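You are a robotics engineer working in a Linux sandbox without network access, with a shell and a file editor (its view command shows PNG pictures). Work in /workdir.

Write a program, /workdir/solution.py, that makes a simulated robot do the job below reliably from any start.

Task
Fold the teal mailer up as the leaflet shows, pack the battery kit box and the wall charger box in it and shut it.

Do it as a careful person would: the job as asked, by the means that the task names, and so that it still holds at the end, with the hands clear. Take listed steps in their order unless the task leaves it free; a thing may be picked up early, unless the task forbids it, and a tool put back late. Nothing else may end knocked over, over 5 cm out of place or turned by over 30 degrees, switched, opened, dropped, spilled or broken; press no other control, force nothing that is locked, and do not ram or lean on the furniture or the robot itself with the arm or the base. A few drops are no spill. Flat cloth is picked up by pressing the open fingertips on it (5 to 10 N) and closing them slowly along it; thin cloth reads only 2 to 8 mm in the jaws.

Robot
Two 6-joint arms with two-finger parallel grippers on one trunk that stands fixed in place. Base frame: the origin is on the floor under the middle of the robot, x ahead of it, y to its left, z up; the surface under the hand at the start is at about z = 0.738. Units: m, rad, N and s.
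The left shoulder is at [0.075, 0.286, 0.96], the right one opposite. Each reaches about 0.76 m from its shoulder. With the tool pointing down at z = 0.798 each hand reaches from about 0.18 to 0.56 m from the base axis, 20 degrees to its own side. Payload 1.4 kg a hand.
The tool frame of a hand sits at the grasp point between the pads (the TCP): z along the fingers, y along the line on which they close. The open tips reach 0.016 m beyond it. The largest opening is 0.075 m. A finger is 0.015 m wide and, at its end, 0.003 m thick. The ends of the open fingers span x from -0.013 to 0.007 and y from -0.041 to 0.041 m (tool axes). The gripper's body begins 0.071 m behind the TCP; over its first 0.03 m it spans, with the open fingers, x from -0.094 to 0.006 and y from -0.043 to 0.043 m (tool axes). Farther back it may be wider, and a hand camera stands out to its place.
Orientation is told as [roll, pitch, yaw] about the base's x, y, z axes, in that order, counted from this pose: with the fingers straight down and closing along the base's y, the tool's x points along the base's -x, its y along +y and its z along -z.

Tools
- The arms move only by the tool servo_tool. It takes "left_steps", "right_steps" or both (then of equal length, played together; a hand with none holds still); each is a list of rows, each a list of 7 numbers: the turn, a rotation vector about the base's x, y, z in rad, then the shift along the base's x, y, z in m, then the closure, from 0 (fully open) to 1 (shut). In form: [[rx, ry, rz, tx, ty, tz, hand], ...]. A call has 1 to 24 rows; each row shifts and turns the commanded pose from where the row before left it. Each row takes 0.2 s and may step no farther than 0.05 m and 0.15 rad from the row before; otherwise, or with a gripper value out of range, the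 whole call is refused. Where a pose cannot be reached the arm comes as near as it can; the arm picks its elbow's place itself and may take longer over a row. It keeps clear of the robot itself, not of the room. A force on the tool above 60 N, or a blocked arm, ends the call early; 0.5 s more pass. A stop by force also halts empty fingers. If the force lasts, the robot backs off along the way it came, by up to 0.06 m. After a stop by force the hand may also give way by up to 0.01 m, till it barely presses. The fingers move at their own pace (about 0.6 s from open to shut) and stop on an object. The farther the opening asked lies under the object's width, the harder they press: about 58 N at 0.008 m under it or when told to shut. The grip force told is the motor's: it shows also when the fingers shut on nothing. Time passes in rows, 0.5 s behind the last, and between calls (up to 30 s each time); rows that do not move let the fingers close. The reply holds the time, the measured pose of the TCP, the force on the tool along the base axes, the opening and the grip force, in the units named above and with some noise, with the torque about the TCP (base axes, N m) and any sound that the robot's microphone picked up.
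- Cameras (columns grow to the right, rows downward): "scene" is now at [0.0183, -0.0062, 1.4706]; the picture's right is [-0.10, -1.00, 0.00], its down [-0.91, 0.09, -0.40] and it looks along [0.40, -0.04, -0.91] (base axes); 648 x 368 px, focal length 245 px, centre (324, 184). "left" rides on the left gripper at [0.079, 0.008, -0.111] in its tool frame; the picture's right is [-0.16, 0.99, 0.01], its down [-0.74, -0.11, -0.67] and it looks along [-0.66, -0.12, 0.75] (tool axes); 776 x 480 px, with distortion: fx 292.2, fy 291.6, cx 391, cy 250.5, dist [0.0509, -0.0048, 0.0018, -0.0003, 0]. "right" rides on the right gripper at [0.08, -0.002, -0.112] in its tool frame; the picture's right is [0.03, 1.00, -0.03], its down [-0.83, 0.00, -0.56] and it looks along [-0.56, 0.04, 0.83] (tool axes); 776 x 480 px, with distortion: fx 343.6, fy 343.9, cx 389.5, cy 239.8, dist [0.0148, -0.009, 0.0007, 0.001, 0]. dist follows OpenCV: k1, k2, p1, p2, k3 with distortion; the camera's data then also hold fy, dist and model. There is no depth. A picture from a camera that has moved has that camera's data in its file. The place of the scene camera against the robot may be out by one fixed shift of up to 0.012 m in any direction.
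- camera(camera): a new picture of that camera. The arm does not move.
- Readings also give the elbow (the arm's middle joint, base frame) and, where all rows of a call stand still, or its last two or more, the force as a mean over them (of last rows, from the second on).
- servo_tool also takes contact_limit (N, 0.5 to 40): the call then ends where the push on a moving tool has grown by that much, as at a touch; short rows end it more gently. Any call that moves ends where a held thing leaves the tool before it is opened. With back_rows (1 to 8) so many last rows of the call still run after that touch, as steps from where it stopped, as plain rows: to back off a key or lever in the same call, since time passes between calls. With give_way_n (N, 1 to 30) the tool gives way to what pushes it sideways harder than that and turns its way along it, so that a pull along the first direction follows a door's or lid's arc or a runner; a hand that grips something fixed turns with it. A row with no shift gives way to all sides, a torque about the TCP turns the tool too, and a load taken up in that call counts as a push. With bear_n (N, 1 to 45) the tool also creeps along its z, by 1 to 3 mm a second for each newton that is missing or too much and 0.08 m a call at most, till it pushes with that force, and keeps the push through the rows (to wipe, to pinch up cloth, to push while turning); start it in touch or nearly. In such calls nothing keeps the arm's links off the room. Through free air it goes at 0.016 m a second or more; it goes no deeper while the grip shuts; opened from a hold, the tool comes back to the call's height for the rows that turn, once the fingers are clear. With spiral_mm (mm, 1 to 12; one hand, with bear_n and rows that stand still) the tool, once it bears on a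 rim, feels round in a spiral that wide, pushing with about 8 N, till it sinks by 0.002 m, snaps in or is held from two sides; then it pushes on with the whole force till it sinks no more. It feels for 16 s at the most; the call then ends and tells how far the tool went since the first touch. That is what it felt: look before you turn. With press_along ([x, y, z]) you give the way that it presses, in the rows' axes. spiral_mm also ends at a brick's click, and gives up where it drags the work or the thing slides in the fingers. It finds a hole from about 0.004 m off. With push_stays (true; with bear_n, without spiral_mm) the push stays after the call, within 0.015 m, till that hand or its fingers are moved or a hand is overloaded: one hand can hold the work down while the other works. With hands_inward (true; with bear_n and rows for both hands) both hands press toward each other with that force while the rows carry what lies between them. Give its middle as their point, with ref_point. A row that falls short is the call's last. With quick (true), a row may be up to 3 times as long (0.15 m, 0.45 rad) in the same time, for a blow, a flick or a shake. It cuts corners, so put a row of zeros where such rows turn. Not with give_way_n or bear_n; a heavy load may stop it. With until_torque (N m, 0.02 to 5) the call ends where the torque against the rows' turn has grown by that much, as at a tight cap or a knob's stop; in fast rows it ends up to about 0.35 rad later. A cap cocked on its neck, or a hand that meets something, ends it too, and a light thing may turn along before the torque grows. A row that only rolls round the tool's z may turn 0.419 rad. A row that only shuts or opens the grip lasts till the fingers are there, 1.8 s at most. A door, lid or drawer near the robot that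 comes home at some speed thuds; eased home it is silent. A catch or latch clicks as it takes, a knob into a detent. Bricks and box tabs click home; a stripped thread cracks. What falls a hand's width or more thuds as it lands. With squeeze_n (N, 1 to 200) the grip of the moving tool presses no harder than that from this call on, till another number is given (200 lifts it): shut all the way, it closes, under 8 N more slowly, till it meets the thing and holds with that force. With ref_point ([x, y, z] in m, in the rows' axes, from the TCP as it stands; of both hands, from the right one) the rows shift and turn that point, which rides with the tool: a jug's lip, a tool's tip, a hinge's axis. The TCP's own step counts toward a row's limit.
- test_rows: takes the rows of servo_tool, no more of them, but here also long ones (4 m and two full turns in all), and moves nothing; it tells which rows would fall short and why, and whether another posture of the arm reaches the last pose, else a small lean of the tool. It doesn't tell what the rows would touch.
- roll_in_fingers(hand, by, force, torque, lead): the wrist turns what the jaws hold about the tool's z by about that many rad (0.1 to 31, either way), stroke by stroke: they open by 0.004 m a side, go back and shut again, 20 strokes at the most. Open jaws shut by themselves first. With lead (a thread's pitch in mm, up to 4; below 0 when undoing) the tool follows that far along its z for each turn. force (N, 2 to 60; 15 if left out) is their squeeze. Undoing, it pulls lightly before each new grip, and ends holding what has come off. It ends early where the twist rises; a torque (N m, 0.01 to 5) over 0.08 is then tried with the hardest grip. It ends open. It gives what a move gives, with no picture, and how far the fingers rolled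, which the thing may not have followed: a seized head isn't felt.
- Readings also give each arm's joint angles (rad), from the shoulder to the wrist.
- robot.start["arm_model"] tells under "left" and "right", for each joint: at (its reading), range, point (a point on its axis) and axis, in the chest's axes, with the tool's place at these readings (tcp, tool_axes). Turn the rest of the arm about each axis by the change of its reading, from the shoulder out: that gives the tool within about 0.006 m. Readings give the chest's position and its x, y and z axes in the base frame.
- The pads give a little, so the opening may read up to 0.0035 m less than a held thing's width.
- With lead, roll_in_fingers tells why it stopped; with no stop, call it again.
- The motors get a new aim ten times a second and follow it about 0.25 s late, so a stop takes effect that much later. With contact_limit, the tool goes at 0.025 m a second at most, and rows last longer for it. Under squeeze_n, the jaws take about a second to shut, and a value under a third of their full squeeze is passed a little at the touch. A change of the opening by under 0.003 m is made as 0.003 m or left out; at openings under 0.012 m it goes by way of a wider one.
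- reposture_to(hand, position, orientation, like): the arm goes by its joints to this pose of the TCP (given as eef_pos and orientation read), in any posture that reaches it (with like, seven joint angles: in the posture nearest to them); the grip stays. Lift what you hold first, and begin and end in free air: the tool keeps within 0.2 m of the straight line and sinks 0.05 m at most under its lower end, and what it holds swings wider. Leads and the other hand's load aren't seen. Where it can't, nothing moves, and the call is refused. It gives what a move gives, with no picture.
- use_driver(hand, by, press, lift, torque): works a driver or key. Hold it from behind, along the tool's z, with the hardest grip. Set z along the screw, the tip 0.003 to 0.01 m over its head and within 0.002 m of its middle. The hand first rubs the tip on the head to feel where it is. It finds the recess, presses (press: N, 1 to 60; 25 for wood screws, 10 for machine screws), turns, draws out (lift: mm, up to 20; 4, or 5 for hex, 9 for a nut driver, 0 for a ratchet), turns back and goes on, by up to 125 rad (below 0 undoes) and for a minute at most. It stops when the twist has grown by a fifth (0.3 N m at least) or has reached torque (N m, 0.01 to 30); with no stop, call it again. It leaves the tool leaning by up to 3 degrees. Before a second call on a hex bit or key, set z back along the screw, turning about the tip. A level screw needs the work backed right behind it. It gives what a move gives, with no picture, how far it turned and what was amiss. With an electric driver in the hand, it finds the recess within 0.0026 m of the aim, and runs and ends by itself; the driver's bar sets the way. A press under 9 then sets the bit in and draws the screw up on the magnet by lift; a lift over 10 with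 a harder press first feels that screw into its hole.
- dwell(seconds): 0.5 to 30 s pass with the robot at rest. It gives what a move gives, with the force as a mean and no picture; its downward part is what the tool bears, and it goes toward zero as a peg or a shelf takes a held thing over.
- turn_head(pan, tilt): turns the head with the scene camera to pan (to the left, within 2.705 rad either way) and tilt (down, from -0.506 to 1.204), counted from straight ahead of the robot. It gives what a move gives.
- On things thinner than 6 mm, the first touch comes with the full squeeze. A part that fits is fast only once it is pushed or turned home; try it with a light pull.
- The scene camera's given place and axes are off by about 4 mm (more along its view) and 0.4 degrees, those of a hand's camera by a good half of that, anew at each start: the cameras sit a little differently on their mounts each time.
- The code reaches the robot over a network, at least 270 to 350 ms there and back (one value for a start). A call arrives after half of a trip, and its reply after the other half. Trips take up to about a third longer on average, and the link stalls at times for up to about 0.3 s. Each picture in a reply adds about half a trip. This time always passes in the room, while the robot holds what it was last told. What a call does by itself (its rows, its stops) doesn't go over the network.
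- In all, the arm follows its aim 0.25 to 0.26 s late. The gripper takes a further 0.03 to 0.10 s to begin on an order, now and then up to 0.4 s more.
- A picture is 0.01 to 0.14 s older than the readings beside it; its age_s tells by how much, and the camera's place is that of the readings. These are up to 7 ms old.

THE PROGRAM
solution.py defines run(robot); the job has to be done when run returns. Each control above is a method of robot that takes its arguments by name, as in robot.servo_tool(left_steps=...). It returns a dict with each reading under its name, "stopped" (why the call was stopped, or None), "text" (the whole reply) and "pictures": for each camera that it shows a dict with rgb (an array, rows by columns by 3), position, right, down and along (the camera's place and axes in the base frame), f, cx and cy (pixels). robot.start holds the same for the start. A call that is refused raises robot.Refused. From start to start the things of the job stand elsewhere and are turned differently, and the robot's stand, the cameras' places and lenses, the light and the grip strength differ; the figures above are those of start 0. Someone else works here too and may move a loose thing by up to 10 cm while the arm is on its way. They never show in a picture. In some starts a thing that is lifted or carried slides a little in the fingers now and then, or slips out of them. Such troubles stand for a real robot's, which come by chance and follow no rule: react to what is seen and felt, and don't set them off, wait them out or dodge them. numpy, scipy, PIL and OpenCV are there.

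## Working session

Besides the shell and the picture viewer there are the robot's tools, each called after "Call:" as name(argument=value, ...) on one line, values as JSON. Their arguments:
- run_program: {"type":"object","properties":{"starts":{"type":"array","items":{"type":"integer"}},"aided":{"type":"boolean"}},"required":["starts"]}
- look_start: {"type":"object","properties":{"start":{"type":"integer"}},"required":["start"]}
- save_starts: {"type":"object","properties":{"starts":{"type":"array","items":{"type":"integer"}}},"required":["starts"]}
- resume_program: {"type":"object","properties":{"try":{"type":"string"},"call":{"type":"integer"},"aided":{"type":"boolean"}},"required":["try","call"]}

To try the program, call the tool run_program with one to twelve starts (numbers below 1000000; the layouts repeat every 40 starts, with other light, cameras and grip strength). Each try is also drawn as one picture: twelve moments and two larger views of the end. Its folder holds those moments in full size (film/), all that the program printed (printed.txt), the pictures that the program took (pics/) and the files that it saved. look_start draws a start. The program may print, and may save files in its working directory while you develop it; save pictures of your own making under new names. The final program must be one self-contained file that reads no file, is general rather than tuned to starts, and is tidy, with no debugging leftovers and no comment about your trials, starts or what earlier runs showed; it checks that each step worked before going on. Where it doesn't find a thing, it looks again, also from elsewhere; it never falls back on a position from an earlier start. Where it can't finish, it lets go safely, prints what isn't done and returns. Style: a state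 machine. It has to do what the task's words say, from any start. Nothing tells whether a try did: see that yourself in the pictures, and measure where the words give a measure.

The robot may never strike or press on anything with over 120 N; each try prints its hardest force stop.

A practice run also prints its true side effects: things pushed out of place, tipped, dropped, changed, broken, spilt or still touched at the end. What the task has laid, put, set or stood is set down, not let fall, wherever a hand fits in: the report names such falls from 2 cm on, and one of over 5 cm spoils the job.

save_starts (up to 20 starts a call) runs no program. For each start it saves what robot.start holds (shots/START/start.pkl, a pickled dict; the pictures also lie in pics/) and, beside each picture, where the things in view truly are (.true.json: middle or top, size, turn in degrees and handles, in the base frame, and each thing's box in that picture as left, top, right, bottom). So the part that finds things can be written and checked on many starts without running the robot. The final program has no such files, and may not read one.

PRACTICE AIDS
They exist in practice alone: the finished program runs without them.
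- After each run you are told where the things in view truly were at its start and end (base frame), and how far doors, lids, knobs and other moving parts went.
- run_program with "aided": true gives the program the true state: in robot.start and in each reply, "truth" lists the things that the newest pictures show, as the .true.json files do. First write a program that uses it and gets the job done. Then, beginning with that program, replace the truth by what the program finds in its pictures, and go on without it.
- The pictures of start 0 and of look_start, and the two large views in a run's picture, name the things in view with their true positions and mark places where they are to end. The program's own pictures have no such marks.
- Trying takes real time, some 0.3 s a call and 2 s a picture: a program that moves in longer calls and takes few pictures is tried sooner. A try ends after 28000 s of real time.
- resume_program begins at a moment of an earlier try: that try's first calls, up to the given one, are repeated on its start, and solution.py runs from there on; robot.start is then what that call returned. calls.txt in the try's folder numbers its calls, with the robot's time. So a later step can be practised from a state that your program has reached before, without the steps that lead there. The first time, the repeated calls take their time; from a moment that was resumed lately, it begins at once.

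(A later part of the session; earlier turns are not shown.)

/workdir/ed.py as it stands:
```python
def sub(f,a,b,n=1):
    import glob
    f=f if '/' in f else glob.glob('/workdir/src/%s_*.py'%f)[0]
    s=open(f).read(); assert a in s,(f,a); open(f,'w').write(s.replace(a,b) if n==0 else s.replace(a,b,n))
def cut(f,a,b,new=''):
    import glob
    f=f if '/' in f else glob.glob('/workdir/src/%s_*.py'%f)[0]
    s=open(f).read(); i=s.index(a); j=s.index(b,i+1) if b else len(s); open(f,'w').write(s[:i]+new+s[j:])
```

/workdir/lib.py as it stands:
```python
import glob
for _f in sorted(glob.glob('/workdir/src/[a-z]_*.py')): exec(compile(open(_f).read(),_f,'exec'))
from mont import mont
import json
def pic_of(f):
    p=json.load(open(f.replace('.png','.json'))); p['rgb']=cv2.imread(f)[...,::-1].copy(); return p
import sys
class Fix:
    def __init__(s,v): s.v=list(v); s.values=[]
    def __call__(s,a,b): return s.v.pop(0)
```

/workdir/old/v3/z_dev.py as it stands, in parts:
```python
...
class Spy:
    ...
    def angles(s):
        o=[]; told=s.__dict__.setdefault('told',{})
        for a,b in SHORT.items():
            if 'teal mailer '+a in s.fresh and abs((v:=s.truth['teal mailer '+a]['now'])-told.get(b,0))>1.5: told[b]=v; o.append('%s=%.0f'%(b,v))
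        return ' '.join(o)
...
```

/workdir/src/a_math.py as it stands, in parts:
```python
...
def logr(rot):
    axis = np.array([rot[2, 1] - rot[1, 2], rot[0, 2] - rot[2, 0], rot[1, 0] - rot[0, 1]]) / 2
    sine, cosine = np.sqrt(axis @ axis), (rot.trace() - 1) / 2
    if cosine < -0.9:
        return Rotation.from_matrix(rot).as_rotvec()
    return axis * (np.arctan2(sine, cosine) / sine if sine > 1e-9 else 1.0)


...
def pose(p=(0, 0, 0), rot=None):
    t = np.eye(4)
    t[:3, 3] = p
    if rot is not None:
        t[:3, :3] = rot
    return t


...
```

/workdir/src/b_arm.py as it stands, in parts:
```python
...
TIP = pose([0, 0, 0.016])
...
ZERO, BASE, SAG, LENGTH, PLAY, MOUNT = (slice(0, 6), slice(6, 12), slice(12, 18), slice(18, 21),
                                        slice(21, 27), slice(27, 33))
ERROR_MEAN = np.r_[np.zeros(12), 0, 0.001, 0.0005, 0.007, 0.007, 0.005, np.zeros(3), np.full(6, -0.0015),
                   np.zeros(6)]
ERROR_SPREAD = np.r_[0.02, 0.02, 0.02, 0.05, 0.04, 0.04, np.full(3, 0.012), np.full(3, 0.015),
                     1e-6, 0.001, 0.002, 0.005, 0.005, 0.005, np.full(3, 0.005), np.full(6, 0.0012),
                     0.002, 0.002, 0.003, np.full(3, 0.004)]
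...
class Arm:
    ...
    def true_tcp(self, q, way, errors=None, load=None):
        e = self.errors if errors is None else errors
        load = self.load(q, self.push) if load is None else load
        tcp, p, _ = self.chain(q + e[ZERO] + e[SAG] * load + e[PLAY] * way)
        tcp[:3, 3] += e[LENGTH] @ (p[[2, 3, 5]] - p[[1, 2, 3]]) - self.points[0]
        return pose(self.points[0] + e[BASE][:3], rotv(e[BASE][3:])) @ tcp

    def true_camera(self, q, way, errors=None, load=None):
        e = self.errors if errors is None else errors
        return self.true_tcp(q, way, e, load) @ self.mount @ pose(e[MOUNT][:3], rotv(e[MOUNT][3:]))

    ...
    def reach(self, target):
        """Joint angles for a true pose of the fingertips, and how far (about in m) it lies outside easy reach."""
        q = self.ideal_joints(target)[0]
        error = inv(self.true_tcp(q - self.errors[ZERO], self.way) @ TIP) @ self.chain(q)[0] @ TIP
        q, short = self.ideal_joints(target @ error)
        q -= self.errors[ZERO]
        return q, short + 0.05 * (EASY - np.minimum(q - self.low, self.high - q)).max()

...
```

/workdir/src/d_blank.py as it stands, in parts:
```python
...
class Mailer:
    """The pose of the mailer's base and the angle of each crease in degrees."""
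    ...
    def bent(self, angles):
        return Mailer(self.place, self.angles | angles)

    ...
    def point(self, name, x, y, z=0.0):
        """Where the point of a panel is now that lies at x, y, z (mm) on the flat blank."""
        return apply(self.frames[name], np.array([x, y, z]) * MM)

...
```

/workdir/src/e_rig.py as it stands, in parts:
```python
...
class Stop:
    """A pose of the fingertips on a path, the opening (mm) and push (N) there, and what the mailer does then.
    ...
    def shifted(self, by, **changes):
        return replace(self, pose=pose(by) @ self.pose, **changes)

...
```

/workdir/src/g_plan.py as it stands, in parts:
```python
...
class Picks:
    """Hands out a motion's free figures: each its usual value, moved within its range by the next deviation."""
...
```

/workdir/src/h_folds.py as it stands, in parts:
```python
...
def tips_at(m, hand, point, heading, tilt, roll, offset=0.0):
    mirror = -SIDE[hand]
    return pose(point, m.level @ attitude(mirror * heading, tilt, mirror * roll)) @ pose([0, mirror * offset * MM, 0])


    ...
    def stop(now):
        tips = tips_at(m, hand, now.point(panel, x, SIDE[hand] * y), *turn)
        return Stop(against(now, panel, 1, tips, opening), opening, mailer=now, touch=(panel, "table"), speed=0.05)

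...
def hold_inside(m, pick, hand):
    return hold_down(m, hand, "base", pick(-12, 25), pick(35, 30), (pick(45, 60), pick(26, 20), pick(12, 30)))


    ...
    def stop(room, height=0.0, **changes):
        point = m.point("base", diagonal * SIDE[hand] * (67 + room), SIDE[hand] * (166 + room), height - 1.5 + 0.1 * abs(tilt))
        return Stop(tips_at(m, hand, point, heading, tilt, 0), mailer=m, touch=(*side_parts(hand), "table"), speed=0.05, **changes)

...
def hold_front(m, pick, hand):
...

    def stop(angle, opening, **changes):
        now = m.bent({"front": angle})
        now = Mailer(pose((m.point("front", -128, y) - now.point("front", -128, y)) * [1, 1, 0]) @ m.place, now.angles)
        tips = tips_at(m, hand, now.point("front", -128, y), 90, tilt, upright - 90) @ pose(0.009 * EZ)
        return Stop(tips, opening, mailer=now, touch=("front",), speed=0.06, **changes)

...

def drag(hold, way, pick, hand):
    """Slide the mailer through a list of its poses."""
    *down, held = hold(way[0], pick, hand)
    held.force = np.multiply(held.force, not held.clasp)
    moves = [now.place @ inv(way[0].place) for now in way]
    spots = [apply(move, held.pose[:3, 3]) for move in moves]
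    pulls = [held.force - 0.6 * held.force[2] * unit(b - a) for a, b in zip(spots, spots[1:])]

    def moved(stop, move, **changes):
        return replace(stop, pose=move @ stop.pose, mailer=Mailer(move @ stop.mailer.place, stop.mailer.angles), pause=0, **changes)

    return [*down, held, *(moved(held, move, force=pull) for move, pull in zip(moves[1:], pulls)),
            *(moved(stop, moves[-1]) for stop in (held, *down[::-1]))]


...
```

```bash
cd /workdir && python3 - <<'E'
from ed import *
cut('h','''    def stop(angle, opening, **changes):
        now = m.bent({"front": angle})''','def drag(','''    def stop(angle, x, opening, **changes):
        now = m.bent({"front": angle})
        now = Mailer(pose((m.point("front", -128, y) - now.point("front", x, y)) * [1, 1, 0]) @ m.place, now.angles)
        tips = tips_at(m, hand, now.point("front", x, y), 90, tilt, upright - 90) @ pose(0.009 * EZ)
        return Stop(tips, opening, mailer=now, touch=("front",), speed=0.06, **changes)

    around, height = stop(m.angles["front"], -128, 50), 69 * np.sin(m.angles["front"] * DEG) + 5
    return [*(around.shifted(-back * around.pose[:3, 2]) for back in (0.055, 0.028, 0)),
            stop(upright, max(-128, -66.4 - height / np.sin(upright * DEG)), 0, pause=2)]


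''')
E
cat > tmp/a.py <<'E'
from lib import *
from scipy.optimize import least_squares
np.set_printoptions(precision=1)
for run in ('144_start34','141_start17','144_start57'):
  job=ck(run,400); arm=job.arms['right']
  def misfit(errors,raw=False):
    out=[]
    for q,way,load,seen,wh in arm.sightings:
        d=inv(seen)@arm.true_camera(q,way,errors,load); v=np.r_[d[:3,3],logr(d[:3,:3])]; out.append(v*1000 if raw else wh@v)
    return np.array(out)
  st=hold_inside(job.mailer,Picks(),'right')[-1]; q=arm.reach(st.pose)[0]; e0=arm.errors.copy(); z0=(arm.true_tcp(q,arm.way)@TIP)[:3,3]
  if run=='144_start34': print(misfit(e0,True)[:8])
  for name,sl in dict(none=slice(0,0),zero=ZERO,base=BASE,sag=SAG,length=LENGTH,play=PLAY,mount=MOUNT).items():
    S=ERROR_SPREAD.copy(); S[sl]*=8
    r=least_squares(lambda x:np.r_[misfit(ERROR_MEAN+S*x).ravel(),x],(e0-ERROR_MEAN)/S); arm.errors=ERROR_MEAN+S*r.x
    print(run,name,'%.2f'%np.sqrt((misfit(arm.errors)**2).mean()),fm((arm.true_tcp(q,arm.way)@TIP)[:3,3]-z0),arm.errors[sl]*1000)
E
python3 - < tmp/a.py; sed -n '/    def true_tcp/,/    def balls/p' src/b_arm.py | head -30
```

```text
[[ 1.   0.  -3.  -2.6 -4.4  0.7]
 [ 0.6  0.  -1.3  0.5 -0.  -0.3]
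 [-2.3 -0.8  1.3  1.1  2.3  1.3]
 [ 0.8  0.2 -3.9 -2.2 -4.4  0. ]
 [ 0.4  0.9  1.6  2.9 -0.6 -1. ]
 [-0.2 -0.1  0.3 -0.4  0.7 -1. ]
 [ 0.7  0.4  1.2  0.4 -0.9 -1.1]
 [-0.  -0.1  0.4  0.4 -1.3 -1.7]]
144_start34 none 0.97 -0,-0,0 []
144_start34 zero 0.98 -0,-0,-0 [  -6.7  -17.    36.  -112.3  -47.3   34.9]
144_start34 base 0.97 -0,-0,0 [-4.1  1.8  5.3 -5.2 -9.8 -7.3]
144_start34 sag 0.95 0,-0,0 [ 0.   0.7  9.2 -7.6 19.6 25.2]
144_start34 length 0.92 2,3,-1 [  8.9 -17.3  79.9]
144_start34 play 0.97 -0,-0,0 [-2.2 -1.4 -2.   0.2 -2.6 -1.8]
144_start34 mount 0.97 -0,-1,2 [ 3.1 -3.1  5.6 -6.9 -8.3  9.6]
141_start17 none 1.20 -1,2,1 []
141_start17 zero 1.20 -1,2,1 [ -8.4  -5.6 -15.   80.6 -41.   26.5]
141_start17 base 1.20 -1,2,1 [ 32.2   4.  -18.    2.2 -11.9  -7.6]
141_start17 sag 1.13 -3,1,1 [  0.    0.3   2.   22.7 -21.1  72.7]
141_start17 length 1.09 -4,-1,4 [ -1.2 -20.9 -90.6]
141_start17 play 1.19 -1,2,1 [-0.2 -3.1 -1.4 -0.5 -0.1 -0.2]
141_start17 mount 1.20 -1,1,1 [ -1.   -1.2  -0.7   2.7 -11.7   5.7]
144_start57 none 1.26 -1,0,1 []
144_start57 zero 1.26 -1,1,1 [ -6.8   2.1 -11.8  74.8 -41.7  28.6]
144_start57 base 1.26 -1,0,1 [ 27.8  -1.6 -14.4  -2.4 -12.8  -6. ]
144_start57 sag 1.24 -2,-0,2 [-0.   0.3  0.2 21.   2.3 32.5]
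144_start57 length 1.24 -2,-1,3 [  1.6  -5.8 -41.4]
144_start57 play 1.26 -1,0,1 [-2.  -2.9 -1.6 -0.3 -0.5 -0.8]
144_start57 mount 1.26 -1,-0,2 [  0.   -2.7  -1.3   0.  -10.1   7. ]
    def true_tcp(self, q, way, errors=None, load=None):
        e = self.errors if errors is None else errors
        load = self.load(q, self.push) if load is None else load
        tcp, p, _ = self.chain(q + e[ZERO] + e[SAG] * load + e[PLAY] * way)
        tcp[:3, 3] += e[LENGTH] @ (p[[2, 3, 5]] - p[[1, 2, 3]]) - self.points[0]
        return pose(self.points[0] + e[BASE][:3], rotv(e[BASE][3:])) @ tcp

    def true_camera(self, q, way, errors=None, load=None):
        e = self.errors if errors is None else errors
        return self.true_tcp(q, way, e, load) @ self.mount @ pose(e[MOUNT][:3], rotv(e[MOUNT][3:]))

    @property
    def tip(self):
        return self.true_tcp(self.q, self.way) @ TIP

    @property
    def goal(self):
        return self.true_tcp(self.goal_q, self.way) @ TIP

    def hand_balls(self, opening):
        """Balls that fill the gripper and its camera, in the fingertips' frame."""
        case = self.mount[:3, 3] - TIP[:3, 3] - 0.011 * self.mount[:3, 2]
        stalk = np.linspace([*case, 0.006], [-0.02, 0, case[2], 0.006], 9)
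        return np.vstack([fingers(opening), PALM, stalk, [(*case, 0.017)]])

    def balls(self, q, opening, push=None, at=(0, 0, 0)):
```

```bash
cd /workdir && cat > tmp/a.py <<'E'
from lib import *
for d in ['runs/144_start34','runs/141_start17','runs/144_start57','runs/144_start32','runs/144_start33']:
  for c in ('right','left'):
    p=json.load(open(sorted(glob.glob(d+'/pics/*_%s.json'%c))[0])); job=ck(d[5:],400); M=job.arms[c].mount
    if c=='right' or '34' in d: print(d[-2:],c,{k:p[k] for k in p if k in('f','fy','cx','cy','dist','model')},fm(M[:3,3]),fm(M[:3,2],1,2))
E
python3 - < tmp/a.py; sed -n 1,76p src/c_vision.py | grep -v '^$' | head -50; ls runs/144_start34/pics/*right.png | head -10 | tr '\n' ' '
```

```text
34 right {'f': 322.8, 'cx': 382.3, 'cy': 240.6, 'fy': 322.7, 'dist': [0.063, -0.0254, 0.0005, -0.0003, 0], 'model': 'radial'} 83,-9,-108 -0.65,0.02,0.76
34 left {'f': 307.7, 'cx': 392.1, 'cy': 242.7, 'fy': 308.2, 'dist': [-0.0027, 0.0051, 0.0017, 0.0004, 0], 'model': 'radial'} 81,13,-111 -0.60,-0.01,0.80
17 right {'f': 339.1, 'cx': 399.7, 'cy': 237.1, 'fy': 339.3, 'dist': [0.0008, -0.0137, 0.0009, 0.0009, 0], 'model': 'radial'} 82,-6,-111 -0.54,0.08,0.84
57 right {'f': 333.9, 'cx': 369.7, 'cy': 237.1, 'fy': 333.6, 'dist': [0.0153, -0.0096, 0.0004, 0.0012, 0], 'model': 'radial'} 75,-11,-106 -0.55,0.02,0.83
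32 right {'f': 306.8, 'cx': 380.4, 'cy': 246.8, 'fy': 306.2, 'dist': [0.0291, -0.0027, 0.0003, -0.0007, 0], 'model': 'radial'} 83,-2,-106 -0.56,0.09,0.82
33 right {'f': 296.2, 'cx': 368.4, 'cy': 239.2, 'fy': 295.3, 'dist': [0.0024, 0.0228, 0.0004, -0.0016, 0], 'model': 'radial'} 85,-6,-110 -0.62,-0.01,0.79
# ---------------------------------------------------------------- pictures
CELL = 0.005
GRID = np.stack(np.meshgrid(np.arange(-0.25, 1.1, CELL), np.arange(-0.8, 1.0, CELL), indexing="ij"), -1)
def picture_pose(picture):
    axes = np.array([picture["right"], picture["down"], picture["along"]]).T
    return pose(picture["position"], Rotation.from_matrix(axes).as_matrix())
def sample(image, uv):
    uv = uv.astype(np.float32)
    return cv2.remap(image, uv[..., 0], uv[..., 1], cv2.INTER_LINEAR, borderMode=cv2.BORDER_REPLICATE)
class View:
    """One picture with its camera."""
    def __init__(self, name, picture):
        self.name = name
        self.rgb = np.asarray(picture["rgb"])
        self.size = np.array(self.rgb.shape[1::-1])
        self.focal = np.array([picture["f"], picture.get("fy", picture["f"])])
        self.centre = np.array([picture["cx"], picture["cy"]]) - 0.5
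        self.dist = np.array(picture.get("dist", np.zeros(5)), float)
        self.pose = picture_pose(picture)
        self.cov = np.diag(np.repeat([0.0002, 0.0002], 3) ** 2)
        self.free = np.pad(np.ones(self.size[::-1] - 6, np.uint8), 3)
        self.image = cv2.GaussianBlur(self.rgb.astype(np.float32), (0, 0), 0.6 if name == "scene" else 0.8)
        some = self.image[::8, ::8].reshape(-1, 3)
        greys = some[(some.min(1) > 0.72 * some.max(1)) & (some.max(1) > 70) & (some.max(1) < 245)]
        if len(greys) > 100:
            self.image /= np.median(greys / greys.mean(1, keepdims=True), 0)
        r, g, b = np.moveaxis(self.image, 2, 0)
        self.light = (r + g + b) / 3
        self.chroma = np.minimum(g, b) - r
        self.teal = self.chroma / (self.light + 20)
    def project(self, points, camera=None):
        camera = self.pose if camera is None else camera
        local = (points - camera[:3, 3]) @ camera[:3, :3]
        depth = np.maximum(local[..., 2], 1e-3)
        x, y = local[..., 0] / depth, local[..., 1] / depth
        r = np.minimum(x * x + y * y, 3.5)
        k1, k2, p1, p2, k3 = self.dist
        scale = 1 + r * (k1 + r * (k2 + r * k3)) + 2 * np.clip(p1 * y + p2 * x, -0.02, 0.02)
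        return np.stack([x * scale + p2 * r, y * scale + p1 * r], -1) * self.focal + self.centre
    def rays(self, uv):
        matrix = np.array([[self.focal[0], 0, self.centre[0]], [0, self.focal[1], self.centre[1]], [0, 0, 1]])
        flat = cv2.undistortPoints(np.asarray(uv, float).reshape(-1, 1, 2), matrix, self.dist)[:, 0]
        return np.c_[flat, np.ones(len(flat))] @ self.pose[:3, :3].T
    def on_level(self, uv, z):
        rays = self.rays(uv)
        return self.pose[:3, 3] + rays * ((z - self.pose[2, 3]) / np.minimum(rays[:, 2:], -1e-3))
    def from_above(self, image, z):
        """An image of this view laid out on the grid at a height; what doesn't show is nought."""
        uv = self.project(np.insert(GRID, 2, z, -1))
        return sample(image.astype(np.float32), uv) * self.shows(uv)
runs/144_start34/pics/000_right.png runs/144_start34/pics/031_right.png runs/144_start34/pics/033_right.png runs/144_start34/pics/036_right.png runs/144_start34/pics/038_right.png runs/144_start34/pics/041_right.png runs/144_start34/pics/044_right.png runs/144_start34/pics/046_right.png runs/144_start34/pics/049_right.png runs/144_start34/pics/055_right.png 
```

```bash
cd /workdir && sed -n '/^class Sighting/,/def best_angle/p' src/f_track.py
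```

```text
class Sighting:
    """The mailer and the poses of the cameras, fitted to some pictures."""

    def __init__(self, views, guess, doubt):
        self.views, self.mailer = views, guess
        self.cameras = [view.pose for view in views]
        prior = block_diag(np.diag(doubt ** 2), *(view.cov for view in views))
        self.slots = [slice(len(doubt) + 6 * k, len(doubt) + 6 * k + 6) for k in range(len(views))]
        x, stiffness = np.zeros(len(prior)), np.linalg.inv(prior)
        for share in (2.5, 1.5, 1, 0.6, 0.3, 0.15, 0, 0):
            outlines, slopes = self.outlines(), []
            for outline, slot in zip(outlines, self.slots):
                slopes.append(np.zeros((len(outline.uv), len(x))))
                slopes[-1][:, :len(doubt)], slopes[-1][:, slot] = outline.by_mailer, outline.by_camera
            reaches = [np.clip(share * np.sqrt(dot(slope @ prior, slope)), 2.5 + MM / outline.pixel, 70)
                       for slope, outline in zip(slopes, outlines)]
            found, clear = np.hstack([outline.match(reach) for outline, reach in zip(outlines, reaches)])
            noise = np.hypot(0.5, 0.6 * MM / np.concatenate([outline.pixel for outline in outlines]))
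            slopes, step = np.vstack(slopes), np.zeros(len(x))
            for wide in (1, 0.5, 0.25, 0.15, 0.15):
                scale = np.maximum(noise, wide * np.concatenate(reaches))
                weight = clear / (1 + ((found - slopes @ step) / scale) ** 2 / 2) ** 2 / (2 * scale) ** 2
                self.cov = np.linalg.inv(slopes.T @ (slopes * weight[:, None]) + stiffness)
                step = self.cov @ (slopes.T @ (weight * found) - stiffness @ x)
            x += step
            moved = pose(guess.hinge + x[:3], rotv(guess.level @ x[3:6])) @ pose(-guess.hinge)
            self.mailer = Mailer(moved @ guess.place, {name: guess.angles[name] + by / DEG for name, by in zip(NAMES[1:], x[6:])})
            self.cameras = [view.pose @ pose(x[slot][:3], rotv(x[slot][3:])) for view, slot in zip(views, self.slots)]
        self.fits = clear * (np.abs(found - slopes @ step) < 2.5 * noise)
        self.panels = np.concatenate([outline.panel for outline in outlines])
        self.counts = [part.sum() for part in np.split(self.fits, np.cumsum([len(o.uv) for o in outlines])[:-1])]
        self.score = (self.fits - 0.5).sum() - 0.5 * x @ stiffness @ x

    def outlines(self, mailer=None, crease=None):
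        return [Outline(view, camera, mailer or self.mailer, crease) for view, camera in zip(self.views, self.cameras)]

    def share(self, name=None, unseen=0):
        """The share of a panel's outline, or of all, that the pictures bear out."""
        fits = self.fits[self.panels == NAMES.index(name)] if name else self.fits
        return (fits.sum() + 3 * unseen) / (len(fits) + 3)

    def best_angle(self, crease):
```

```bash
cd /workdir && ls && wc -l src/*.py && cat mk.sh && cat exp/f0.py && cat sx.py
```

```text
__pycache__
crop.py
dry.py
ed.py
exp
latch.py
lg.sh
lib.py
mk.sh
mont.py
mv.sh
old
pics
reach.py
resume.txt
runs
shots
sm.sh
solution.py
src
src_bak_093
st.sh
start0
summ.py
sx.py
tmp
top.py
tune.py
    95 src/a_math.py
   272 src/b_arm.py
    76 src/c_vision.py
   168 src/d_blank.py
   280 src/e_rig.py
   166 src/f_track.py
    73 src/f_ucarton.py
    61 src/f_vtable.py
   181 src/g_plan.py
   535 src/h_folds.py
   134 src/i_room.py
   662 src/m_job.py
   109 src/z_dev.py
  2812 total
cat src/[a-y]_*.py src/z_dev.py $1 > solution.py; [ -n "$2" ] && echo "FROM=('$2',$3)" >> solution.py; python3 -m py_compile solution.py
MOST=6
import sys,glob,re
AB={'crease_back_ear':'cbe','twist_front_ear':'tfe','crease_back':'cb','crease_front':'cf','lift_side':'ls','fold_side':'FS','raise_front':'rf','raise_back':'rb','lift_front':'lf','twist_wing':'tw','twist_flap':'tf','lead_wings':'lw','tuck_flap':'TUCK','stand_back':'sb','stand_front':'sf','draw_carton':'dc','lean_lid':'ll'}
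for d in sorted(glob.glob('runs/%s*/log.txt'%sys.argv[1])):
    out=[]; last=''
    for l in open(d):
        w=l.split()
        if len(w)>2 and w[1]=='PLAN':
            big=re.findall(r'[RMTDOB](?:[7-9]|\d\d+)@\d+',l); out.append((w[0]+':' if big or w[2] in('fold_side','lead_wings','lift_front') else '')+AB.get(w[2],w[2])+'.'+w[3][0]+('('+','.join(big)+')' if big else ''))
        elif l.startswith('In state'): out.append('!!['+re.sub(r'stopped in row \d+ |the |\(the readings.*|\(hand on.*','',l[9:].strip())[:60]+']')
        elif 'heard' in l: out.append('*'+l.split('heard: ')[1].strip().replace('click, click','cc')[:20])
        elif 'out of reach' in l:
            if out[-1:]!=['OOR']: out.append('OOR')
        elif l.startswith(('Not done','END','Traceback')) or 'Error' in l: out.append(l.strip()[:60])
        elif len(w)>1 and w[1]=='saw':
            last=' '.join(x for x in w[2:-1] if not re.match('[lr][TI]=',x))
            bad=[x for x in w if (m:=re.match(r'(\w+)=(-?\d+)\((-?\d+)\)',x)) and abs(int(m[2])-int(m[3]))>14 and m[1][1:] not in('T','I')]
            if bad and '?'+','.join(bad) not in out[-3:]: out.append('?'+','.join(bad))
    print(d.split('/')[1][4:],' '.join(out),'|',last[:60])
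```

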